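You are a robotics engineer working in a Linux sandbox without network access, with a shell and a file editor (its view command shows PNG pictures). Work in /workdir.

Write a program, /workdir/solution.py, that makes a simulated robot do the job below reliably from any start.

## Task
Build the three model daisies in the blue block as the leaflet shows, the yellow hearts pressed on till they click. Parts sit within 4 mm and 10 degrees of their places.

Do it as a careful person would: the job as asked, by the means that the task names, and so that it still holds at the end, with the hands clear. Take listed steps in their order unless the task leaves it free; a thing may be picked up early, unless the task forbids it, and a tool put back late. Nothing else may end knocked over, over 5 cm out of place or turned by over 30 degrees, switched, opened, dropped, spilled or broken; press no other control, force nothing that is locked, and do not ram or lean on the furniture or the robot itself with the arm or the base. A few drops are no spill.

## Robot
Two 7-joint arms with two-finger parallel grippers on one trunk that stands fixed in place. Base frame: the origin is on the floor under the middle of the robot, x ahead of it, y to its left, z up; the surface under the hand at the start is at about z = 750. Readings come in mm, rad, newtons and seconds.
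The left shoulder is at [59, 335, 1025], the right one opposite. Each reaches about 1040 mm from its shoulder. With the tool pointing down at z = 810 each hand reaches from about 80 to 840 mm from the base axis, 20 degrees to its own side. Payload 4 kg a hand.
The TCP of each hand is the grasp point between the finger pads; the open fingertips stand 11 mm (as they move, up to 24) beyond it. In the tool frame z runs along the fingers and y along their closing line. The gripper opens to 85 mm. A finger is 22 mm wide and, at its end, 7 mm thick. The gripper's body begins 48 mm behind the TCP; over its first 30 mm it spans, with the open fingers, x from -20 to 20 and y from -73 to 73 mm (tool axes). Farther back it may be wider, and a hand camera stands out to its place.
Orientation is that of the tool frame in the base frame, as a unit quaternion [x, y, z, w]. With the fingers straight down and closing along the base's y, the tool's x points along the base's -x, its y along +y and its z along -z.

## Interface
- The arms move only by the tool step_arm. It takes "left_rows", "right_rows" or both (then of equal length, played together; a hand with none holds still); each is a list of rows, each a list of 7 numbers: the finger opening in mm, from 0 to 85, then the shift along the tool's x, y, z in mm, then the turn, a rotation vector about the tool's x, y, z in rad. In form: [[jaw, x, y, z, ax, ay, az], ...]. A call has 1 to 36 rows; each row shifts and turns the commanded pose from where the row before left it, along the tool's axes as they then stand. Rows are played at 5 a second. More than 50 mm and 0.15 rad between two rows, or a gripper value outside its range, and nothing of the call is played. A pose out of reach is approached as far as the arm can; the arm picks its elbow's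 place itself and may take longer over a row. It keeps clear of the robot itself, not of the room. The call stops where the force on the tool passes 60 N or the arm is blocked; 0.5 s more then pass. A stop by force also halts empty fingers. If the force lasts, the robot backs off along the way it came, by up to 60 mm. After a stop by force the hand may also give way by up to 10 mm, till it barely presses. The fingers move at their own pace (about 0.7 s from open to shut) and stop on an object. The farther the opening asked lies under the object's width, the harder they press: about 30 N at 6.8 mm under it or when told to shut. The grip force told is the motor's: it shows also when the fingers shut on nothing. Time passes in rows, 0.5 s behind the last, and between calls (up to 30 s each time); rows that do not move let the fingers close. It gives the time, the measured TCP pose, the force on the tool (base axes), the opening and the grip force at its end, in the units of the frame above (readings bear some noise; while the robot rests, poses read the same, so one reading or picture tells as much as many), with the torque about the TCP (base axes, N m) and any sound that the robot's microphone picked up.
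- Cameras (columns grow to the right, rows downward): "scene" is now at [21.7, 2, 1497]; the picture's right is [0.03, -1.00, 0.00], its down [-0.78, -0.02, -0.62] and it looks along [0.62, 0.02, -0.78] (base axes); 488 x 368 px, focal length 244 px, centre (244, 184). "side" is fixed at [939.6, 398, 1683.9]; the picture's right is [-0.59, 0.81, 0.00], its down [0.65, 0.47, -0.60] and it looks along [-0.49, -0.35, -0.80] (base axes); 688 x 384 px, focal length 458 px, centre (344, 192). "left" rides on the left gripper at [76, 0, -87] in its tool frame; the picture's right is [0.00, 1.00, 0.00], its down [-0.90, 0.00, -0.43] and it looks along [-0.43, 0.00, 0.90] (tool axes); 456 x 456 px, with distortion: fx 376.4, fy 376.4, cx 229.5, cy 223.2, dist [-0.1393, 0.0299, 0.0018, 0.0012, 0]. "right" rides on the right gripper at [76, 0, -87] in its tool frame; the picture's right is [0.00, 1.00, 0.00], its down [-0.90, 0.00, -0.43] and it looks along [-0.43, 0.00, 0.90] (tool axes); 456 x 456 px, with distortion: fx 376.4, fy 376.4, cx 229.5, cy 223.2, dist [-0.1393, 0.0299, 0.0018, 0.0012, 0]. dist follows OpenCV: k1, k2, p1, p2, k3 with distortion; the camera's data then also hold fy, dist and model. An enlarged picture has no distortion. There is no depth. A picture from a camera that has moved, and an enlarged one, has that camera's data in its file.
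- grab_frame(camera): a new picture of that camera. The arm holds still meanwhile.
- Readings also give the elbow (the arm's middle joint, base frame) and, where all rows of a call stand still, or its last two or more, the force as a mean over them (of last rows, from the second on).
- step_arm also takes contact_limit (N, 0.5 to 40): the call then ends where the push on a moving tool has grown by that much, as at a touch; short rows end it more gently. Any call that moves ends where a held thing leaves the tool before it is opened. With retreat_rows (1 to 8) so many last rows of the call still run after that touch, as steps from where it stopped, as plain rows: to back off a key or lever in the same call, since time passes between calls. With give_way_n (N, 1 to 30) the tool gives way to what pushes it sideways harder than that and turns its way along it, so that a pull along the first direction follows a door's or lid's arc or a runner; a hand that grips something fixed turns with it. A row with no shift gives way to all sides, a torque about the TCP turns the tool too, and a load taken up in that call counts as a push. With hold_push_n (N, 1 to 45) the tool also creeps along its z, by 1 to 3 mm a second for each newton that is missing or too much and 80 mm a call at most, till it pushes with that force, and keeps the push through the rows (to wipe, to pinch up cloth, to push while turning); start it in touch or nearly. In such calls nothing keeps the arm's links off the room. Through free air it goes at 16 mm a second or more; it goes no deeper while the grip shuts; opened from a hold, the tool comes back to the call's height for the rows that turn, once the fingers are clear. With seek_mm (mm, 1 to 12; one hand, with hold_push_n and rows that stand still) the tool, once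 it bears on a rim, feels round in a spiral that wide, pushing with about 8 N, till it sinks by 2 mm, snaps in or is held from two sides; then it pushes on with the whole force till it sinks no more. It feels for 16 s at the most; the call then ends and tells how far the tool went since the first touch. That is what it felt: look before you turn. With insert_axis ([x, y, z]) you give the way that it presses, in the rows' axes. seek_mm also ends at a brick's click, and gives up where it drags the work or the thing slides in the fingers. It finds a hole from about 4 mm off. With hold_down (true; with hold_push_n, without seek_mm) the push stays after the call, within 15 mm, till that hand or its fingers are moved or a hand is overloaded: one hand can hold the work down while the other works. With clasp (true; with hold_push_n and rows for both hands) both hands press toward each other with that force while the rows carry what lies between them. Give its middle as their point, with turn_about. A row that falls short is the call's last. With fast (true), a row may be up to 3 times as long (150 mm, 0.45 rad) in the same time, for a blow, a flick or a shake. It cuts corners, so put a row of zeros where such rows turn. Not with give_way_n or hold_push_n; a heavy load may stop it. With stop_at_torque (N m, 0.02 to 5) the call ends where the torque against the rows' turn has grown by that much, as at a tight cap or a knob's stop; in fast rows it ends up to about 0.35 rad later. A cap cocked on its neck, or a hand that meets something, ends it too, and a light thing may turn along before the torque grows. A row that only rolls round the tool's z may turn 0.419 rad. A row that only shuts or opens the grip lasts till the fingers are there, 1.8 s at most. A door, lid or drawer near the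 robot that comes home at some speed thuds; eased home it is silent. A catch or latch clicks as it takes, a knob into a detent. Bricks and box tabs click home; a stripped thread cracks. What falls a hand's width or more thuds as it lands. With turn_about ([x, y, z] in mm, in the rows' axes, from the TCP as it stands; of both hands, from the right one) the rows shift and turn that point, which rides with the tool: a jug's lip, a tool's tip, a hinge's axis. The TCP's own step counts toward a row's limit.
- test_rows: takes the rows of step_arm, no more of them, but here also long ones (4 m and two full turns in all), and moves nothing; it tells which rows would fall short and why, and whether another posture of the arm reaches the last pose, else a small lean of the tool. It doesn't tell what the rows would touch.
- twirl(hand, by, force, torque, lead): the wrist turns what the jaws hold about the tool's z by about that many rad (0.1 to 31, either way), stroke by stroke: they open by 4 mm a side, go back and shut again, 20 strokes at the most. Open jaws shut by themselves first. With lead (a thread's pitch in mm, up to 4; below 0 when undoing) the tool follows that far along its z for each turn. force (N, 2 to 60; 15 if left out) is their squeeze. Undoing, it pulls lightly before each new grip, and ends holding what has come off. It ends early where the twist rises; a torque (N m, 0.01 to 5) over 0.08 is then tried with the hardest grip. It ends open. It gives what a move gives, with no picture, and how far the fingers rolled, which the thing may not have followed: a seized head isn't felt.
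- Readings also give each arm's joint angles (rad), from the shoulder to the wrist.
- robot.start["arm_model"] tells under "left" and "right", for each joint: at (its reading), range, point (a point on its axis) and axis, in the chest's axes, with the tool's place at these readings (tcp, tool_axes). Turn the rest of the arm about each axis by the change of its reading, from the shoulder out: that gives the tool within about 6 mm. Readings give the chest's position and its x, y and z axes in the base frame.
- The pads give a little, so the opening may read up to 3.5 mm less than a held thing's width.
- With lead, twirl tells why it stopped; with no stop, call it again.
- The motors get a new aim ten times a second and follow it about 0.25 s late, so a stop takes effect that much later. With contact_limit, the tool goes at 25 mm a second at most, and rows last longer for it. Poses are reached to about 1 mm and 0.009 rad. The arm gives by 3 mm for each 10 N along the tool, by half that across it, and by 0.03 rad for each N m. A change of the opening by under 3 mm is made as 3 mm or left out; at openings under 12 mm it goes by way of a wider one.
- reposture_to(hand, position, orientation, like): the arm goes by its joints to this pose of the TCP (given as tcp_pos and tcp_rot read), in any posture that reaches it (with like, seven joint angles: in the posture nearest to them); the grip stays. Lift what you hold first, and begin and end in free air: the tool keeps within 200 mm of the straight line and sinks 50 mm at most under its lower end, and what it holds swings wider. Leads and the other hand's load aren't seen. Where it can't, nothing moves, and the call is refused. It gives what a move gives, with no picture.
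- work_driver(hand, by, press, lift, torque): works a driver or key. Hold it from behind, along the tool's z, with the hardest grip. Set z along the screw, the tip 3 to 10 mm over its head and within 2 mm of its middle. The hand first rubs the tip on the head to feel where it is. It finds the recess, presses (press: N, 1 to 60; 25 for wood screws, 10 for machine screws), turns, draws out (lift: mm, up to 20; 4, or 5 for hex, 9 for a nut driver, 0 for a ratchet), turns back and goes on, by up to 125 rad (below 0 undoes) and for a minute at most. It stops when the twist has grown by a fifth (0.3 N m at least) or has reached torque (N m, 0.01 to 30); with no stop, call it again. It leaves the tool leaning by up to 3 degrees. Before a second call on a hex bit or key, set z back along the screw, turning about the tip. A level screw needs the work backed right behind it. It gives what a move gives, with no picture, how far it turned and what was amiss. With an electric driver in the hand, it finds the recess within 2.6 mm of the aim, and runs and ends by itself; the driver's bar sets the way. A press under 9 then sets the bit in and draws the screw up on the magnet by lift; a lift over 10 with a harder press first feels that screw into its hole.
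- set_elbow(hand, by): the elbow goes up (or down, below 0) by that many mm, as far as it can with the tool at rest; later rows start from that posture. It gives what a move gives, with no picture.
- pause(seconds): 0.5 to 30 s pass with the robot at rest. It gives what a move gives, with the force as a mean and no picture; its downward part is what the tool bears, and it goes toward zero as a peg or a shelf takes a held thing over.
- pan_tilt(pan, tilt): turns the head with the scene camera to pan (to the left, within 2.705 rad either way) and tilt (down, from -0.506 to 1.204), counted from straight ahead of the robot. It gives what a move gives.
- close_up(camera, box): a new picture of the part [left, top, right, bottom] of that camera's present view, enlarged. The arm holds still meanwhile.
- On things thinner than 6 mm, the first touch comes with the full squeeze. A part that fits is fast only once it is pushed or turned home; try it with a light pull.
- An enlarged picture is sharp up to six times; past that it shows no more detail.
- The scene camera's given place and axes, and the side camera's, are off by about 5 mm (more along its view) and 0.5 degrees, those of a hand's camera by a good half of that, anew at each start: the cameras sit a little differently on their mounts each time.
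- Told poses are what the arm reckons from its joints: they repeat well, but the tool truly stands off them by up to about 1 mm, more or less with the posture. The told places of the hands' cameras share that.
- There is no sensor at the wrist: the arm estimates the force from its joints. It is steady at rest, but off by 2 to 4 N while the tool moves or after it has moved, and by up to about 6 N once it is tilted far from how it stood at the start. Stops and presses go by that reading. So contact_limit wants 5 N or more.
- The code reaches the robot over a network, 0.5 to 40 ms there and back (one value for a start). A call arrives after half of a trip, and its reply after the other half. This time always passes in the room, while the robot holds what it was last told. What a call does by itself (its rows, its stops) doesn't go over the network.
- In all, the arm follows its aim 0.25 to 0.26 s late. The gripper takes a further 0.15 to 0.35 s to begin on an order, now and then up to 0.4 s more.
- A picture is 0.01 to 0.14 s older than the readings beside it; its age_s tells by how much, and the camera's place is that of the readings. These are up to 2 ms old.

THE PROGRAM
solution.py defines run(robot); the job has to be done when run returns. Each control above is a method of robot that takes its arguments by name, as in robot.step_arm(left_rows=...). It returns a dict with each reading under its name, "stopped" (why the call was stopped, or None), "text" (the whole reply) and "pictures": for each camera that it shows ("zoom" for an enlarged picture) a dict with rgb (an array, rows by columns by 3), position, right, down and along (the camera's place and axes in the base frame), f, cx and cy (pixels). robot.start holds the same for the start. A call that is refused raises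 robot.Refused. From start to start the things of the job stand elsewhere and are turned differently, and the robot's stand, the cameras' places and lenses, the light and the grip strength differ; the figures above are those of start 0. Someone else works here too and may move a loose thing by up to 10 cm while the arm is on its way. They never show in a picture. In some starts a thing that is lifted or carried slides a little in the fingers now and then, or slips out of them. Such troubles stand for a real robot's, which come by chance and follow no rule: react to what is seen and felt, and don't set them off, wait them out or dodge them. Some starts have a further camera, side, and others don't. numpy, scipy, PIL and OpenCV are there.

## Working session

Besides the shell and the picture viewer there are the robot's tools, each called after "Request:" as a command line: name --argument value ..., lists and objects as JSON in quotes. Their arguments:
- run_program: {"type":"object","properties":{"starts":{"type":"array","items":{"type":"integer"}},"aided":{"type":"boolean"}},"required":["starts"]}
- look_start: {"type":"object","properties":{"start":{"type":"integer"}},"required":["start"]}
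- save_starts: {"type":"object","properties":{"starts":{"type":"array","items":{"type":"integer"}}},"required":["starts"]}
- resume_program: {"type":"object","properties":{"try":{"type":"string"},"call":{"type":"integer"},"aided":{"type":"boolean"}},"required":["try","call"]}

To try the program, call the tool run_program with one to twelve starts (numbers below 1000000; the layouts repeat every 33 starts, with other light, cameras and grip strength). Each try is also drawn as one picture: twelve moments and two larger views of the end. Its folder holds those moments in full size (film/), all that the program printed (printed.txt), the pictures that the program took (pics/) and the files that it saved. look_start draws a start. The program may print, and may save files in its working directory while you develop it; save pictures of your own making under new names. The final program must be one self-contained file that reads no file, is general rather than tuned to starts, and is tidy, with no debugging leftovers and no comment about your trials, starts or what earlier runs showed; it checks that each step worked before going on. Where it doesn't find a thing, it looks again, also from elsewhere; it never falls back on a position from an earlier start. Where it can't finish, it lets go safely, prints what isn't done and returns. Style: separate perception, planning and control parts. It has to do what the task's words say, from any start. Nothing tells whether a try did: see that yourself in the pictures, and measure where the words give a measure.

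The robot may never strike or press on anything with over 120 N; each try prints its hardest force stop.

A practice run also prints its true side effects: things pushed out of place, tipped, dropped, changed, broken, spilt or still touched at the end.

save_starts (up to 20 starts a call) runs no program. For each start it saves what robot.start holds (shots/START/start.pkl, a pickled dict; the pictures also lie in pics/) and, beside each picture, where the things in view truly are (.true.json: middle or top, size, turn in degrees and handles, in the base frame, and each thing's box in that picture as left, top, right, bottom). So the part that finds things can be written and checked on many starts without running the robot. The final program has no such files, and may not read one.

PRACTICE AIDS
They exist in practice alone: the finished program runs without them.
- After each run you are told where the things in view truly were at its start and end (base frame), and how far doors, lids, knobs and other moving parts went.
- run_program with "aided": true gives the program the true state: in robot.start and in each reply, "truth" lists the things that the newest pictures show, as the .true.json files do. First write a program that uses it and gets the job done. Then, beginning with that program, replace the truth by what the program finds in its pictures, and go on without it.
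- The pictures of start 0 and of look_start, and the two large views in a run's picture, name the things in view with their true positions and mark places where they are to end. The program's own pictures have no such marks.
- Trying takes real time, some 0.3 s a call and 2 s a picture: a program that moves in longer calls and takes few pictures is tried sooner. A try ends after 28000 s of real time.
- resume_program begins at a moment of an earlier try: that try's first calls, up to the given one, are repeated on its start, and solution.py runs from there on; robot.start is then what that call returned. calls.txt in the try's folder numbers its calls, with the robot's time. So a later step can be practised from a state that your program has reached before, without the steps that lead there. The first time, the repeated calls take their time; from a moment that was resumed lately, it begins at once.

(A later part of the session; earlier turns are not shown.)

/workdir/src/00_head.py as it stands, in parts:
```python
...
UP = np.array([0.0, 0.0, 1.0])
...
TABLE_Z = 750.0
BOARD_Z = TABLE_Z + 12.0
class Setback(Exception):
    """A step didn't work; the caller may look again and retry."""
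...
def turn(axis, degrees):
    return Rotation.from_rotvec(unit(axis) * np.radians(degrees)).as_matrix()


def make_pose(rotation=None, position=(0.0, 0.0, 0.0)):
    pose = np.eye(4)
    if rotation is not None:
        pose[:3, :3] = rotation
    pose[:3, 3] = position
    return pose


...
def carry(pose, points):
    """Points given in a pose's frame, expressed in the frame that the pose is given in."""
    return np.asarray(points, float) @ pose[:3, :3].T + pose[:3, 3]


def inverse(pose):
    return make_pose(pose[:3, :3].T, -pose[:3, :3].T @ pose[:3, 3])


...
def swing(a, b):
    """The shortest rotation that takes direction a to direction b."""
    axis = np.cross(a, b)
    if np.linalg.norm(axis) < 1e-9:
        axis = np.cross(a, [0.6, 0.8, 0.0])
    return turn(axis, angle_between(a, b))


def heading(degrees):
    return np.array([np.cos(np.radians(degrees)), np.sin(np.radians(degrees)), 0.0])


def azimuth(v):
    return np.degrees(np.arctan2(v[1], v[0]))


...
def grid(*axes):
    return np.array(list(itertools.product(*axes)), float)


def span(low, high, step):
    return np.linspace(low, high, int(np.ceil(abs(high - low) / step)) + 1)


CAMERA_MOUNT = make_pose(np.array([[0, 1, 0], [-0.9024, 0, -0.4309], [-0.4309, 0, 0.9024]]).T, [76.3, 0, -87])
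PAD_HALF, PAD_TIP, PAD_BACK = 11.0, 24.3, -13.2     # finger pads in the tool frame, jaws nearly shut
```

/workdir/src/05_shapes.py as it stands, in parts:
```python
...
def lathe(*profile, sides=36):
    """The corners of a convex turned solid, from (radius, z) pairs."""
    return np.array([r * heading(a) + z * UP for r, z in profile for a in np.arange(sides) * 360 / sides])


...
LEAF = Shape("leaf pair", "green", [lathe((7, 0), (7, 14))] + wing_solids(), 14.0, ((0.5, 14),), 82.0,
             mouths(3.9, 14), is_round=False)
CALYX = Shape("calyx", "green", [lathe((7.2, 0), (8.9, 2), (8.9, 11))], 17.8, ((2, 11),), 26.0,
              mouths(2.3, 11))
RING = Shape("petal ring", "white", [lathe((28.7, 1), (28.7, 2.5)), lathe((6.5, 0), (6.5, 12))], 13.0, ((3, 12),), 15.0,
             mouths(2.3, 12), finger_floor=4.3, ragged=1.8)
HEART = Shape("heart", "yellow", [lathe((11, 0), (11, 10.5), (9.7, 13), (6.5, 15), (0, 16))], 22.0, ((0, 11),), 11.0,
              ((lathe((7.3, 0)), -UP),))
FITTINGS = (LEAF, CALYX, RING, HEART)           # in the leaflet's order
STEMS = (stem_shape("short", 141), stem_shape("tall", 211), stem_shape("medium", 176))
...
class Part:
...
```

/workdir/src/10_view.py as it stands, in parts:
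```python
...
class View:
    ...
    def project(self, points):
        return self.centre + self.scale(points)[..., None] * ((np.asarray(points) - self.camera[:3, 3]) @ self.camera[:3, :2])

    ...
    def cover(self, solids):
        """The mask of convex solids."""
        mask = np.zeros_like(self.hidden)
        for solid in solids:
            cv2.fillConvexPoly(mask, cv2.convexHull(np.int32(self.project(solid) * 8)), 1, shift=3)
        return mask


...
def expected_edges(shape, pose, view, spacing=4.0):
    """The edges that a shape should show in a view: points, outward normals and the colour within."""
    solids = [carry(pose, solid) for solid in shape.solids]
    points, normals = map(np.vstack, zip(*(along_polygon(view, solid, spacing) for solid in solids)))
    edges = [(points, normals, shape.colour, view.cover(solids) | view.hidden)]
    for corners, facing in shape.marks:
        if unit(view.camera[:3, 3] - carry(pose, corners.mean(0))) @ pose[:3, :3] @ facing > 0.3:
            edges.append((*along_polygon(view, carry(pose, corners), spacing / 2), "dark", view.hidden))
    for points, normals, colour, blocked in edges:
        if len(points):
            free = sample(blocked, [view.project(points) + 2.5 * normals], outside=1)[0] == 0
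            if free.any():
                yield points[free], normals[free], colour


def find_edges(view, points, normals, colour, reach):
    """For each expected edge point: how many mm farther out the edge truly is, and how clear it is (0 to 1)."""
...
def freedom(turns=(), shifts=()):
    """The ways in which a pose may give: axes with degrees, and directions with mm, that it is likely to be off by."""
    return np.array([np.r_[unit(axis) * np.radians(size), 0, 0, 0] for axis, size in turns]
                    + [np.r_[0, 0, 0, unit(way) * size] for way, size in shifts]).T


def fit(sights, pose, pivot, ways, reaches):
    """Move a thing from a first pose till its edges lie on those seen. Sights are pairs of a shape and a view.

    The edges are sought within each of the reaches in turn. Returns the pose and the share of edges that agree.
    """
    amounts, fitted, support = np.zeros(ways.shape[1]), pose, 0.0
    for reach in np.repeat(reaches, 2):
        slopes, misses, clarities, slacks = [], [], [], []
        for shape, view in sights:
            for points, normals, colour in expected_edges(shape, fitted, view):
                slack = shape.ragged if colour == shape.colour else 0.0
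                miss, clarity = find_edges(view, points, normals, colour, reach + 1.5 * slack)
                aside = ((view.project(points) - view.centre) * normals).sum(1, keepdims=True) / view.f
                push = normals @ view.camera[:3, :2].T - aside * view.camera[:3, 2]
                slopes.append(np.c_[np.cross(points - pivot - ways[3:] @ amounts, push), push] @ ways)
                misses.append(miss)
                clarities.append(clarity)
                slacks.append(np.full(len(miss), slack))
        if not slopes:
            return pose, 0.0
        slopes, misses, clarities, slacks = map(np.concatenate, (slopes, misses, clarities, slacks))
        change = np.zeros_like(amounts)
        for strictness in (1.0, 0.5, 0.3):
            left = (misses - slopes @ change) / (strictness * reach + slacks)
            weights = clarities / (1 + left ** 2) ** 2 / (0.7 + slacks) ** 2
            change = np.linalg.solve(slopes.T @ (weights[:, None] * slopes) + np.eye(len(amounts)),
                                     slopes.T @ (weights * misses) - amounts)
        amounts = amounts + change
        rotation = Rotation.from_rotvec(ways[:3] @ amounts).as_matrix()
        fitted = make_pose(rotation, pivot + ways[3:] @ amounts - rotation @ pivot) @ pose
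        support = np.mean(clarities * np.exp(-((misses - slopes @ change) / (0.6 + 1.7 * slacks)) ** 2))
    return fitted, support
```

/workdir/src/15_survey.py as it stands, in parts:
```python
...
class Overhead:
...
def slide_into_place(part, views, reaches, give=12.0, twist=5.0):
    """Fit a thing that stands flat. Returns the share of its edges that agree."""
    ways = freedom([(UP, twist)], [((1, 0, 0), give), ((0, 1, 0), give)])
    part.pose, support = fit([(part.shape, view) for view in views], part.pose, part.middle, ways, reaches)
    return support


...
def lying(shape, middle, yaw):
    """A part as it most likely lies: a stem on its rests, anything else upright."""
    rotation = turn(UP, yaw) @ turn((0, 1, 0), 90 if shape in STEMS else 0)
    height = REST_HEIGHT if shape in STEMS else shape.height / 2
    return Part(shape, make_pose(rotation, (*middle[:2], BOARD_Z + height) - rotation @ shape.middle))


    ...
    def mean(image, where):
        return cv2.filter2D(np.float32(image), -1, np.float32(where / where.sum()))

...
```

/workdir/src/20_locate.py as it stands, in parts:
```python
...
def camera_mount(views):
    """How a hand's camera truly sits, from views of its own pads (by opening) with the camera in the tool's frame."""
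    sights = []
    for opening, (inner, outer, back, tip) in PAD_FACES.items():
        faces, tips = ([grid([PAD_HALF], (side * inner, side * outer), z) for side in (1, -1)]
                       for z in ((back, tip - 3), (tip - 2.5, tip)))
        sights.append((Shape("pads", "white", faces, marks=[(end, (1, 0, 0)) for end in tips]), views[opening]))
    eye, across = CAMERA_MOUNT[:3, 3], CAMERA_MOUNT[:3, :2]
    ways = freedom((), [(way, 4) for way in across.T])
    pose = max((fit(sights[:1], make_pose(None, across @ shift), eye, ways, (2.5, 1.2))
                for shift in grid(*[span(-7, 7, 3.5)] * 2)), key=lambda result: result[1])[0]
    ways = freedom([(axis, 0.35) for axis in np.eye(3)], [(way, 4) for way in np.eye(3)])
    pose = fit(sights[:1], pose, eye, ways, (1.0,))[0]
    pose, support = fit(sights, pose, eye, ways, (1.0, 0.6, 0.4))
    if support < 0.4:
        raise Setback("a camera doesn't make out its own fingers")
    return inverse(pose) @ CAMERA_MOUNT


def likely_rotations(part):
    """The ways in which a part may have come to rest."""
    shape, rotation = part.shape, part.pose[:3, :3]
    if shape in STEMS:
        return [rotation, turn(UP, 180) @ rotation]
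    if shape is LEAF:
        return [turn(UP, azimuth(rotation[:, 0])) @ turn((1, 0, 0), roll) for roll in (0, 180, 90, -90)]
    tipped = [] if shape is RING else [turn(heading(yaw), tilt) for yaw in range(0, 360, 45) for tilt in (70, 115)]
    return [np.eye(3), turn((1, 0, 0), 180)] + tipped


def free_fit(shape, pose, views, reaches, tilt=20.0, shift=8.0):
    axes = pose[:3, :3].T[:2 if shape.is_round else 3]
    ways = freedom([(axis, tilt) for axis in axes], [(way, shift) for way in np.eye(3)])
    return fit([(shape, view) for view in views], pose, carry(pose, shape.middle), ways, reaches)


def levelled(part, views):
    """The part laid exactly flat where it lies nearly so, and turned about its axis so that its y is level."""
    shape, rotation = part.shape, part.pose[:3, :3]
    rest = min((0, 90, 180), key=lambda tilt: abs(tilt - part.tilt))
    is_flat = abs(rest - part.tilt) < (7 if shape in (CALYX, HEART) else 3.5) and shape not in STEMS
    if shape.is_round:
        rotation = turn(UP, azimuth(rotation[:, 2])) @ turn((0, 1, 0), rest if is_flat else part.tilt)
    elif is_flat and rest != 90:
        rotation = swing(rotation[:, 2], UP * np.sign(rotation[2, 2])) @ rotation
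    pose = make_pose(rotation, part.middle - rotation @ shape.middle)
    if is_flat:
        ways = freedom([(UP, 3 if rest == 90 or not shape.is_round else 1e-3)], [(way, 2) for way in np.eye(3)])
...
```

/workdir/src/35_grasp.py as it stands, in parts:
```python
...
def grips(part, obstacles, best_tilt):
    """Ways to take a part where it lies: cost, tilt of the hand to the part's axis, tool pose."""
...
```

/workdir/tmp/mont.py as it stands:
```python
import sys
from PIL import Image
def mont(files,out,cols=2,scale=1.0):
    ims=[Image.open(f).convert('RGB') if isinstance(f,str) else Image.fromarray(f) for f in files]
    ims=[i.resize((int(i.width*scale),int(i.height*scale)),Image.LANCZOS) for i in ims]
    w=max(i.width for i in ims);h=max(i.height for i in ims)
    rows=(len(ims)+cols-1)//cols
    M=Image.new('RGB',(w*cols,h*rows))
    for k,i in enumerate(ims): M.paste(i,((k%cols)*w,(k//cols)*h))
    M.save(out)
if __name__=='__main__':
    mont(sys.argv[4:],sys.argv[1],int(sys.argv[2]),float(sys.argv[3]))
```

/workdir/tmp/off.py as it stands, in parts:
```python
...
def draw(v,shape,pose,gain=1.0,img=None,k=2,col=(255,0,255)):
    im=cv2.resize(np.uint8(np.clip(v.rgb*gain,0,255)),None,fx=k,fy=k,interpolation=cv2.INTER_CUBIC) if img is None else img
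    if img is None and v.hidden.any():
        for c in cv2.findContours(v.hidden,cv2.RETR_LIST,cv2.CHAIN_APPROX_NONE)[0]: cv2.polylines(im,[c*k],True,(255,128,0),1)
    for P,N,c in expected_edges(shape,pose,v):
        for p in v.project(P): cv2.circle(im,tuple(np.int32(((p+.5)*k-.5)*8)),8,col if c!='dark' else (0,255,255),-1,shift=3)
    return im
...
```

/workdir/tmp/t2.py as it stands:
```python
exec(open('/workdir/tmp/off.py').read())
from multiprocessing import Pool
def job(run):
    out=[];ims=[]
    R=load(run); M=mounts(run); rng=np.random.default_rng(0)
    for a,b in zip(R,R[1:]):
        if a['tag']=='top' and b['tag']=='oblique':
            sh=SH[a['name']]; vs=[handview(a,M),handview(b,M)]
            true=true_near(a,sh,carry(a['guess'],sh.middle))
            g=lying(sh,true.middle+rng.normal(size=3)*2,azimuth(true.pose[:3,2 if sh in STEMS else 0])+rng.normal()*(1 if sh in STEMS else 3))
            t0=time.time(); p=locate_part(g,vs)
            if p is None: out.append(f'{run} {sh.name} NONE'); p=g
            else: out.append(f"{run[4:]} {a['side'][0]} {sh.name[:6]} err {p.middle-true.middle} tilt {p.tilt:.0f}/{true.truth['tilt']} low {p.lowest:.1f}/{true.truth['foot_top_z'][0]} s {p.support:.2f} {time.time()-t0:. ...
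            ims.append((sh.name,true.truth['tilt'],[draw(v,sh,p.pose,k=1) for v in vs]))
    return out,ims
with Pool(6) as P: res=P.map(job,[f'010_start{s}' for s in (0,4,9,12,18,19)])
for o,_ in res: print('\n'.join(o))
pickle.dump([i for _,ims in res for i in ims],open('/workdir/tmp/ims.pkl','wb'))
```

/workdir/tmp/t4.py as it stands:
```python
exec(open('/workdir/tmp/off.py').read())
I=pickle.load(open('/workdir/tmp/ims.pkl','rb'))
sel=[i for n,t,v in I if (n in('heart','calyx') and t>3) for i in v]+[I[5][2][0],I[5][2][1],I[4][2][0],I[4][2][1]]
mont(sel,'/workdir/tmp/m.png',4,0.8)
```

View /workdir/tmp/m.png

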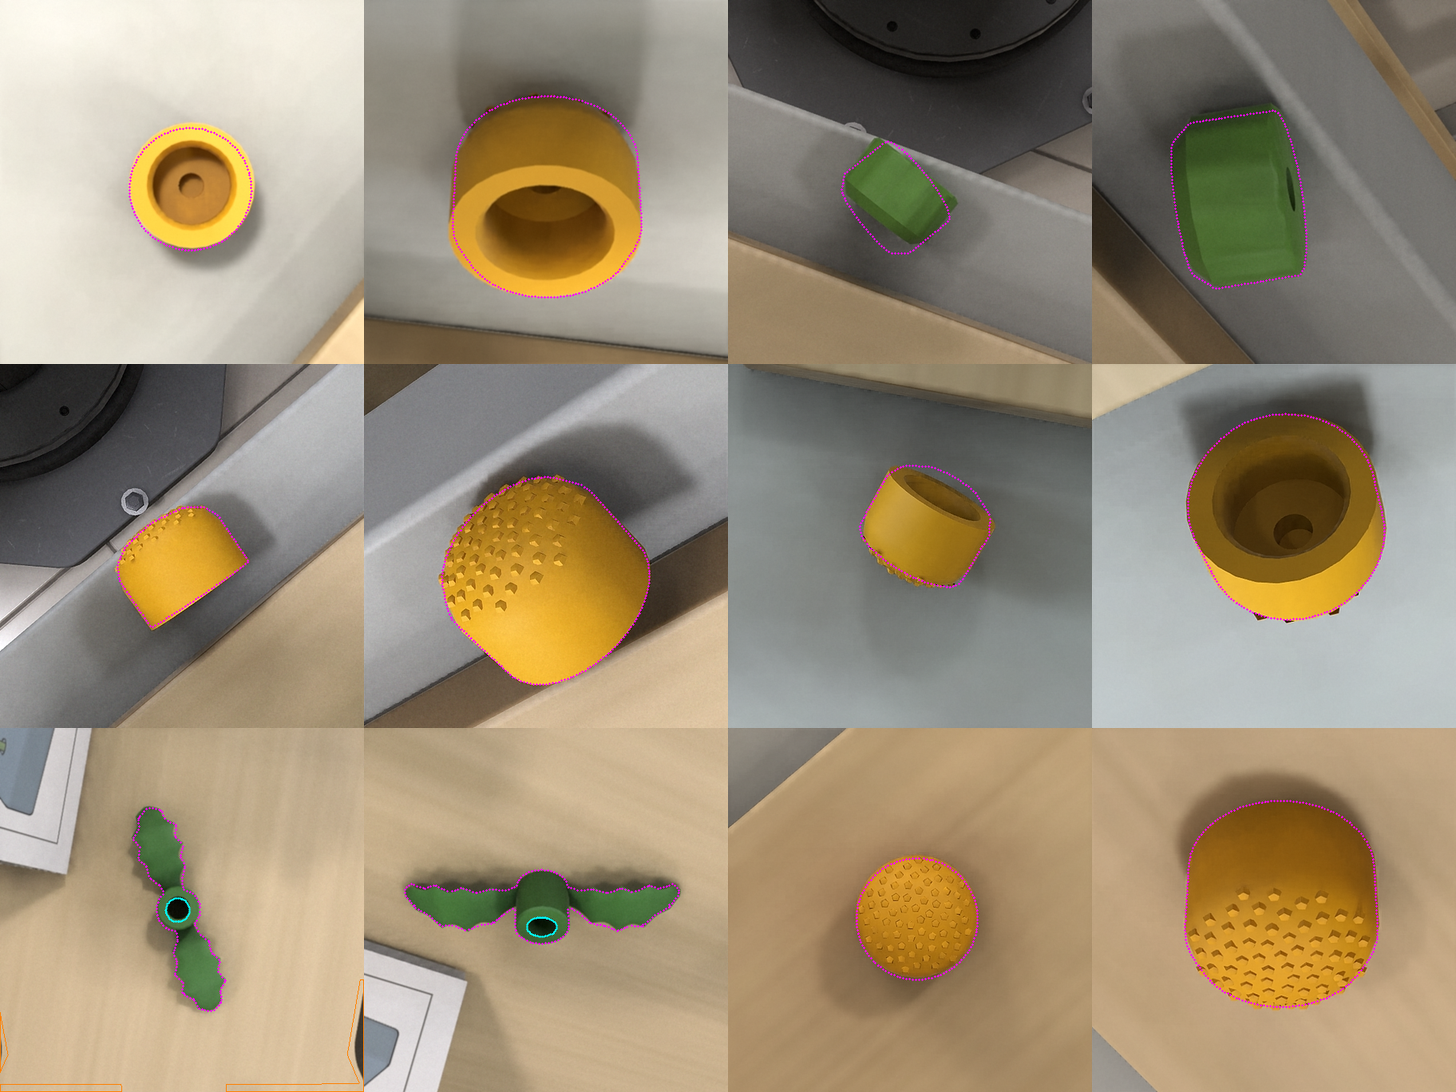

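```bash
cd /workdir && python3 - <<'EOF'
p='src/10_view.py'; s=open(p).read()
a=s.index('def fit(')
s=s[:a]+'''def fit(sights, pose, pivot, ways, reaches):
    """Move a thing from a first pose till its edges lie on those seen, which are sought within each reach in turn.

    Sights are pairs of a shape and a view.
    """
    amounts, fitted = np.zeros(ways.shape[1]), pose
    for reach in np.repeat(reaches, 2):
        slopes, misses, clarities, slacks = [], [], [], []
        for shape, view in sights:
            for points, normals, colour, slack in expected_edges(shape, fitted, view):
                miss, clarity = find_edges(view, points, normals, colour, reach + 1.5 * slack)
                aside = ((view.project(points) - view.centre) * normals).sum(1, keepdims=True) / view.f
                push = normals @ view.camera[:3, :2].T - aside * view.camera[:3, 2]
                slopes.append(np.c_[np.cross(points - pivot - ways[3:] @ amounts, push), push] @ ways)
                misses.append(miss)
                clarities.append(clarity)
                slacks.append(np.full(len(miss), slack))
        if not slopes:
            break
        slopes, misses, clarities, slacks = map(np.concatenate, (slopes, misses, clarities, slacks))
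        change = np.zeros_like(amounts)
        for strictness in (1.0, 0.5, 0.3):
            left = (misses - slopes @ change) / (strictness * reach + slacks)
            weights = clarities / (1 + left ** 2) ** 2 / (0.7 + slacks) ** 2
            change = np.linalg.solve(slopes.T @ (weights[:, None] * slopes) + np.eye(len(amounts)),
                                     slopes.T @ (weights * misses) - amounts)
        amounts = amounts + change
        rotation = Rotation.from_rotvec(ways[:3] @ amounts).as_matrix()
        fitted = make_pose(rotation, pivot + ways[3:] @ amounts - rotation @ pivot) @ pose
    return fitted


def support(sights, pose, tolerance=0.7):
    """How well the views bear out a pose: about the share of its outline that is seen, more if its marks show too."""
    outlines, marks = [], []
    for shape, view in sights:
        for points, normals, colour, slack in expected_edges(shape, pose, view):
            miss, clarity = find_edges(view, points, normals, colour, 1.5 * (tolerance + slack))
            share = np.mean(clarity * np.exp(-(miss / (tolerance + 1.7 * slack)) ** 2))
            (marks if colour == "dark" else outlines).append(share)
    if not outlines:
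        return 0.0
    return np.prod(outlines) ** (1 / len(outlines)) + 0.25 * np.sum(np.array(marks) - 0.2) / len(sights)


def best_fit(sights, poses, middle, ways, reaches, keep=3):
    """The best fit from several first poses, and its support. Middle is the point of the thing that it turns about."""
    for stage in (reaches[:-1], reaches[-1:]):
        poses = [fit(sights, pose, carry(pose, middle), ways, stage) for pose in poses]
        poses = sorted(poses, key=lambda pose: -support(sights, pose))[:keep]
    return poses[0], support(sights, poses[0])


'''
s=s.replace('''    """The edges that a shape should show in a view: points, outward normals and the colour within."""''','''    """The edges that a shape should show in a view: points, outward normals, the colour within, how ragged."""''')
s=s.replace('''    edges = [(points, normals, shape.colour, view.cover(solids) | view.hidden)]''','''    edges = [(points, normals, shape.colour, shape.ragged, view.cover(solids) | view.hidden)]''')
s=s.replace('''spacing / 2), "dark", view.hidden))
    for points, normals, colour, blocked in edges:''','''spacing / 2), "dark", 0.0, view.hidden))
    for points, normals, colour, slack, blocked in edges:''')
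s=s.replace("yield points[free], normals[free], colour","yield points[free], normals[free], colour, slack")
open(p,'w').write(s)

p='src/15_survey.py'; s=open(p).read()
s=s.replace('''    """Fit a thing that stands flat. Returns the share of its edges that agree."""''','''    """Fit a thing that stands flat."""''')
s=s.replace('''    part.pose, support = fit([(part.shape, view) for view in views], part.pose, part.middle, ways, reaches)
    return support
''','''    part.pose = fit([(part.shape, view) for view in views], part.pose, part.middle, ways, reaches)
''')
open(p,'w').write(s)

p='src/05_shapes.py'; s=open(p).read()
s=s.replace("((lathe((7.3, 0)), -UP),))","((lathe((7.7, 0)), -UP),))")
open(p,'w').write(s)

p='src/20_locate.py'; s=open(p).read()
a=s.index('    eye, across = CAMERA_MOUNT')
s=s[:a]+'''    eye, across = CAMERA_MOUNT[:3, 3], CAMERA_MOUNT[:3, :2]
    starts = [make_pose(None, across @ shift) for shift in grid(*[span(-7, 7, 3.5)] * 2)]
    pose = best_fit(sights[:1], starts, eye, freedom((), [(way, 4) for way in across.T]), (2.5, 1.2))[0]
    ways = freedom([(axis, 0.35) for axis in np.eye(3)], [(way, 4) for way in np.eye(3)])
    pose = fit(sights, fit(sights[:1], pose, eye, ways, (1.0,)), eye, ways, (1.0, 0.6, 0.4))
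    if support(sights, pose) < 0.4:
        raise Setback("a camera doesn't make out its own fingers")
    return inverse(pose) @ CAMERA_MOUNT


ALL_SHIFTS = [(way, 8.0) for way in np.eye(3)]


def resting_rotations(part):
    """The ways in which a part may have come to rest."""
    shape, rotation = part.shape, part.pose[:3, :3]
    if shape in STEMS:
        return [rotation, turn(UP, 180) @ rotation]
    if shape is LEAF:
        return [turn(UP, azimuth(rotation[:, 0])) @ turn((1, 0, 0), roll) for roll in (0, 180, 90, -90)]
    tipped = [] if shape is RING else [turn(heading(yaw), tilt) for yaw in range(0, 360, 30) for tilt in (80, 115)]
    return [np.eye(3), turn((1, 0, 0), 180)] + tipped


def levelled(part, views):
    """The part laid exactly flat where it lies nearly so, and turned about its axis so that its y is level."""
    shape, rotation = part.shape, part.pose[:3, :3]
    rest = min((0, 90, 180), key=lambda tilt: abs(tilt - part.tilt))
    is_flat = abs(rest - part.tilt) < (7 if shape in (CALYX, HEART) else 5) and shape not in STEMS
    if shape.is_round:
        rotation = turn(UP, azimuth(rotation[:, 2])) @ turn((0, 1, 0), rest if is_flat else part.tilt)
    elif is_flat and rest != 90:
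        rotation = swing(rotation[:, 2], UP * np.sign(rotation[2, 2])) @ rotation
    pose = make_pose(rotation, part.middle - rotation @ shape.middle)
    if is_flat:
        ways = freedom([(UP, 3)] if rest == 90 or not shape.is_round else [], ALL_SHIFTS)
        pose = fit([(shape, view) for view in views], pose, part.middle, ways, (1.2, 0.8))
    return Part(shape, pose)


def locate_part(guess, views):
    """The part near a guess, from views from above and from the side, or None."""
    shape, rotations = guess.shape, resting_rotations(guess)
    sights = [(shape, view) for view in views]
    ways = freedom([(axis, 15) for axis in np.eye(3)], ALL_SHIFTS)

    def poses(middles, rotations):
        return [make_pose(rotation, middle - rotation @ shape.middle) for middle in middles for rotation in rotations]

    pose, _ = best_fit(sights, poses([guess.middle, guess.middle - 11 * UP], rotations[:2]), shape.middle, ways, (8, 4, 2))
    pose, share = best_fit(sights, [pose] + poses([carry(pose, shape.middle)], rotations), shape.middle, ways, (3, 1.6, 0.9), 5)
    part = levelled(Part(shape, pose), views)
    part.support = share
    return part if share > 0.4 and TABLE_Z - 6 < part.lowest < BOARD_Z + 45 else None

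'''
open(p,'w').write(s)
p='tmp/off.py'; s=open(p).read()
s=s.replace("for P,N,c in expected","for P,N,c,_ in expected")
open(p,'w').write(s)
EOF
rm runs/*/mounts.pkl; sed -i 's/Pool(6)/Pool(2)/' tmp/t2.py; OMP_NUM_THREADS=1 python3 tmp/t2.py; python3 tmp/t4.py
```

```text
start0 l leaf p err [-0.9  -0.69 -1.26] tilt 15/16 low 748.8/748.0 s 0.73 0.4s
start0 l calyx err [-0.95  0.43 -0.72] tilt 0/0 low 761.8/762.0 s 0.75 0.6s
start0 r short  err [-0.14 -0.12 -0.1 ] tilt 90/90 low 771.9/771.0 s 0.76 0.1s
start0 r petal  err [-0.27  0.61 -0.79] tilt 15/14 low 750.0/749.0 s 1.00 0.2s
start0 r heart err [ 0.38  0.36 -0.17] tilt 0/0 low 761.8/762.0 s 0.91 0.4s
start4 l leaf p err [-0.16  0.01 -0.25] tilt 0/0 low 761.7/762.0 s 0.70 0.4s
start4 l calyx err [-0.19 -0.4   0.07] tilt 0/0 low 749.6/750.0 s 0.78 0.4s
start4 r short  err [-1.42  0.63 -2.8 ] tilt 90/90 low 769.2/771.0 s 0.59 0.1s
start4 r petal  err [-0.12  0.9  -0.5 ] tilt 21/20 low 750.8/749.0 s 0.91 0.2s
start4 r heart err [ 0.15  1.88 -1.07] tilt 180/180 low 748.9/750.0 s 0.68 0.4s
start9 l leaf p err [0.23 0.47 0.63] tilt 0/0 low 762.6/762.0 s 0.73 0.4s
start9 l calyx err [0.61 0.35 0.03] tilt 90/90 low 749.1/747.0 s 0.48 0.4s
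start9 r short  err [ 0.24 -0.2  -1.27] tilt 90/90 low 770.7/771.0 s 0.67 0.1s
start9 r petal  err [-0.02 -0.28 -0.35] tilt 0/0 low 761.6/762.0 s 1.00 0.2s
start9 r heart err [ 0.2  -0.56  0.06] tilt 0/0 low 762.1/762.0 s 0.92 0.4s
start12 l leaf p err [-0.21  0.22 -1.06] tilt 0/0 low 760.9/762.0 s 0.72 0.4s
start12 l calyx err [ 0.21  0.94 -0.42] tilt 0/0 low 762.1/762.0 s 0.97 0.4s
start12 r short  err [-0.79 -0.3  -0.79] tilt 90/90 low 771.2/771.0 s 0.70 0.1s
start12 r petal  err [-0.82  0.37 -1.39] tilt 25/24 low 750.1/746.0 s 0.97 0.2s
start12 r heart err [-0.3   0.19 -0.94] tilt 0/0 low 761.1/762.0 s 0.81 0.4s
start18 l short  err [-0.23 -0.28 -0.7 ] tilt 90/90 low 771.3/771.0 s 0.63 0.1s
start18 l leaf p err [-0.45 -0.24 -1.08] tilt 0/0 low 748.9/750.0 s 0.72 0.5s
start18 l calyx err [-0.54 -0.15 -0.82] tilt 0/0 low 761.7/762.0 s 0.98 0.5s
start18 r petal  err [-0.25  0.81  0.37] tilt 0/0 low 762.4/762.0 s 1.00 0.2s
start18 r heart err [-0.69  0.97  0.22] tilt 90/90 low 749.2/746.0 s 0.89 0.5s
start19 l leaf p err [-0.51 -0.12 -1.  ] tilt 0/0 low 761.0/762.0 s 0.80 0.4s
start19 l calyx err [ 0.33  0.3  -0.4 ] tilt 0/0 low 762.1/762.0 s 1.01 0.5s
start19 r short  err [-0.43 -0.81  0.04] tilt 90/90 low 772.0/771.0 s 0.83 0.1s
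start19 r petal  err [-0.35  0.74  0.39] tilt 0/0 low 762.4/762.0 s 1.02 0.2s
start19 r heart err [ 0.09  0.58 -0.88] tilt 110/108 low 748.9/746.0 s 0.91 0.4s
```

```bash
cd /workdir && cat > tmp/t2.py <<'EOF'
exec(open('/workdir/tmp/off.py').read())
import os
ims=[]
for s in range(20):
    f=glob.glob(f'shots/{s}/pics/*side.png')
    if f and len(ims)<4: ims.append(cv2.imread(f[0])[40:384,120:620,::-1])
cv2.imwrite('tmp/m.png',np.vstack([np.hstack(ims[:2]),np.hstack(ims[2:4])])[...,::-1])
for sh in STEMS:
    p=lying(sh,np.array([400,0,0]),-90)
    for c,t,pose in grips(p,np.array([[0,0,0,1.]]),-45):
        L=inverse(pose)@p.pose
        col=carry(L,np.array([[0,0,sh.height-82],[0,0,sh.height-88]]))
        d=np.maximum(np.abs(col[:,0])-PAD_HALF,col[:,2]-PAD_TIP).min()
        foot=carry(inverse(CAMERA_MOUNT)@L,np.zeros(3))
        print(sh.name,t,'cost %.1f'%c,'collar gap %.1f'%d,'foot angle %.0f'%np.degrees(np.arctan2(-foot[1],foot[2])),'grip',carry(L,np.mean(sh.bands[0])*UP))
EOF
python3 tmp/t2.py
```

```text
short stem 42 cost 6.8 collar gap 5.3 foot angle -13 grip [ 2.    0.   13.25]
short stem -32 cost 1.2 collar gap 5.4 foot angle 13 grip [-3.  0. 11.]
short stem -45 cost 0.6 collar gap 4.5 foot angle 18 grip [-2.    0.   13.25]
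short stem -55 cost 1.5 collar gap 7.0 foot angle 22 grip [ 0.   0.  15.5]
short stem 52 cost 7.6 collar gap 6.3 foot angle -17 grip [-0.   0.  15.5]
short stem 62 cost 8.7 collar gap 9.4 foot angle -21 grip [-1.    0.   17.75]
short stem -65 cost 2.6 collar gap 8.9 foot angle 24 grip [ 0.    0.   17.75]
short stem 110 cost 12.4 collar gap 9.7 foot angle -37 grip [ 0.    0.   19.25]
short stem 122 cost 12.9 collar gap 6.7 foot angle -41 grip [ 1.  0. 17.]
short stem 135 cost 13.5 collar gap 6.6 foot angle -47 grip [-2.    0.   13.25]
short stem 147 cost 14.0 collar gap 4.0 foot angle -51 grip [-3.  0. 11.]
short stem -122 cost 6.4 collar gap 6.7 foot angle 18 grip [-1.  0. 17.]
short stem -135 cost 7.1 collar gap 6.6 foot angle 4 grip [ 2.    0.   13.25]
tall stem 42 cost 6.8 collar gap 25.1 foot angle -13 grip [ 2.    0.   13.25]
tall stem -32 cost 1.2 collar gap 19.0 foot angle 11 grip [-3.  0. 11.]
tall stem -45 cost 0.6 collar gap 27.1 foot angle 15 grip [-2.    0.   13.25]
tall stem -55 cost 1.5 collar gap 30.8 foot angle 19 grip [ 0.   0.  15.5]
tall stem 52 cost 7.6 collar gap 29.2 foot angle -17 grip [ 0.   0.  15.5]
tall stem 62 cost 8.7 collar gap 33.0 foot angle -20 grip [-1.    0.   17.75]
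tall stem -65 cost 2.6 collar gap 35.2 foot angle 21 grip [ 0.    0.   17.75]
tall stem 110 cost 12.4 collar gap 36.9 foot angle -35 grip [ 0.    0.   19.25]
tall stem 122 cost 12.9 collar gap 33.3 foot angle -39 grip [ 1.  0. 17.]
tall stem 135 cost 13.5 collar gap 25.0 foot angle -44 grip [-2.    0.   13.25]
tall stem 147 cost 14.0 collar gap 29.5 foot angle -47 grip [-3.  0. 11.]
tall stem -122 cost 6.4 collar gap 33.3 foot angle 12 grip [-1.  0. 17.]
tall stem -135 cost 7.1 collar gap 25.0 foot angle 0 grip [ 2.    0.   13.25]
medium stem 42 cost 6.8 collar gap 5.3 foot angle -14 grip [ 2.    0.   13.25]
medium stem -32 cost 1.2 collar gap 5.4 foot angle 20 grip [-3.  0. 11.]
medium stem -45 cost 0.6 collar gap 4.5 foot angle 27 grip [-2.    0.   13.25]
medium stem -55 cost 1.5 collar gap 7.0 foot angle 32 grip [ 0.   0.  15.5]
medium stem 52 cost 7.6 collar gap 6.3 foot angle -18 grip [ 0.   0.  15.5]
medium stem 62 cost 8.7 collar gap 9.4 foot angle -23 grip [-1.    0.   17.75]
medium stem -65 cost 2.6 collar gap 8.9 foot angle 36 grip [ 0.    0.   17.75]
medium stem 110 cost 12.4 collar gap 9.7 foot angle -45 grip [ 0.    0.   19.25]
medium stem 122 cost 12.9 collar gap 6.7 foot angle -51 grip [ 1.  0. 17.]
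medium stem 135 cost 13.5 collar gap 6.6 foot angle -58 grip [-2.    0.   13.25]
medium stem 147 cost 14.0 collar gap 4.0 foot angle -64 grip [-3.  0. 11.]
medium stem -122 cost 6.4 collar gap 6.7 foot angle 52 grip [-1.  0. 17.]
medium stem -135 cost 7.1 collar gap 6.6 foot angle 48 grip [ 2.    0.   13.25]
```

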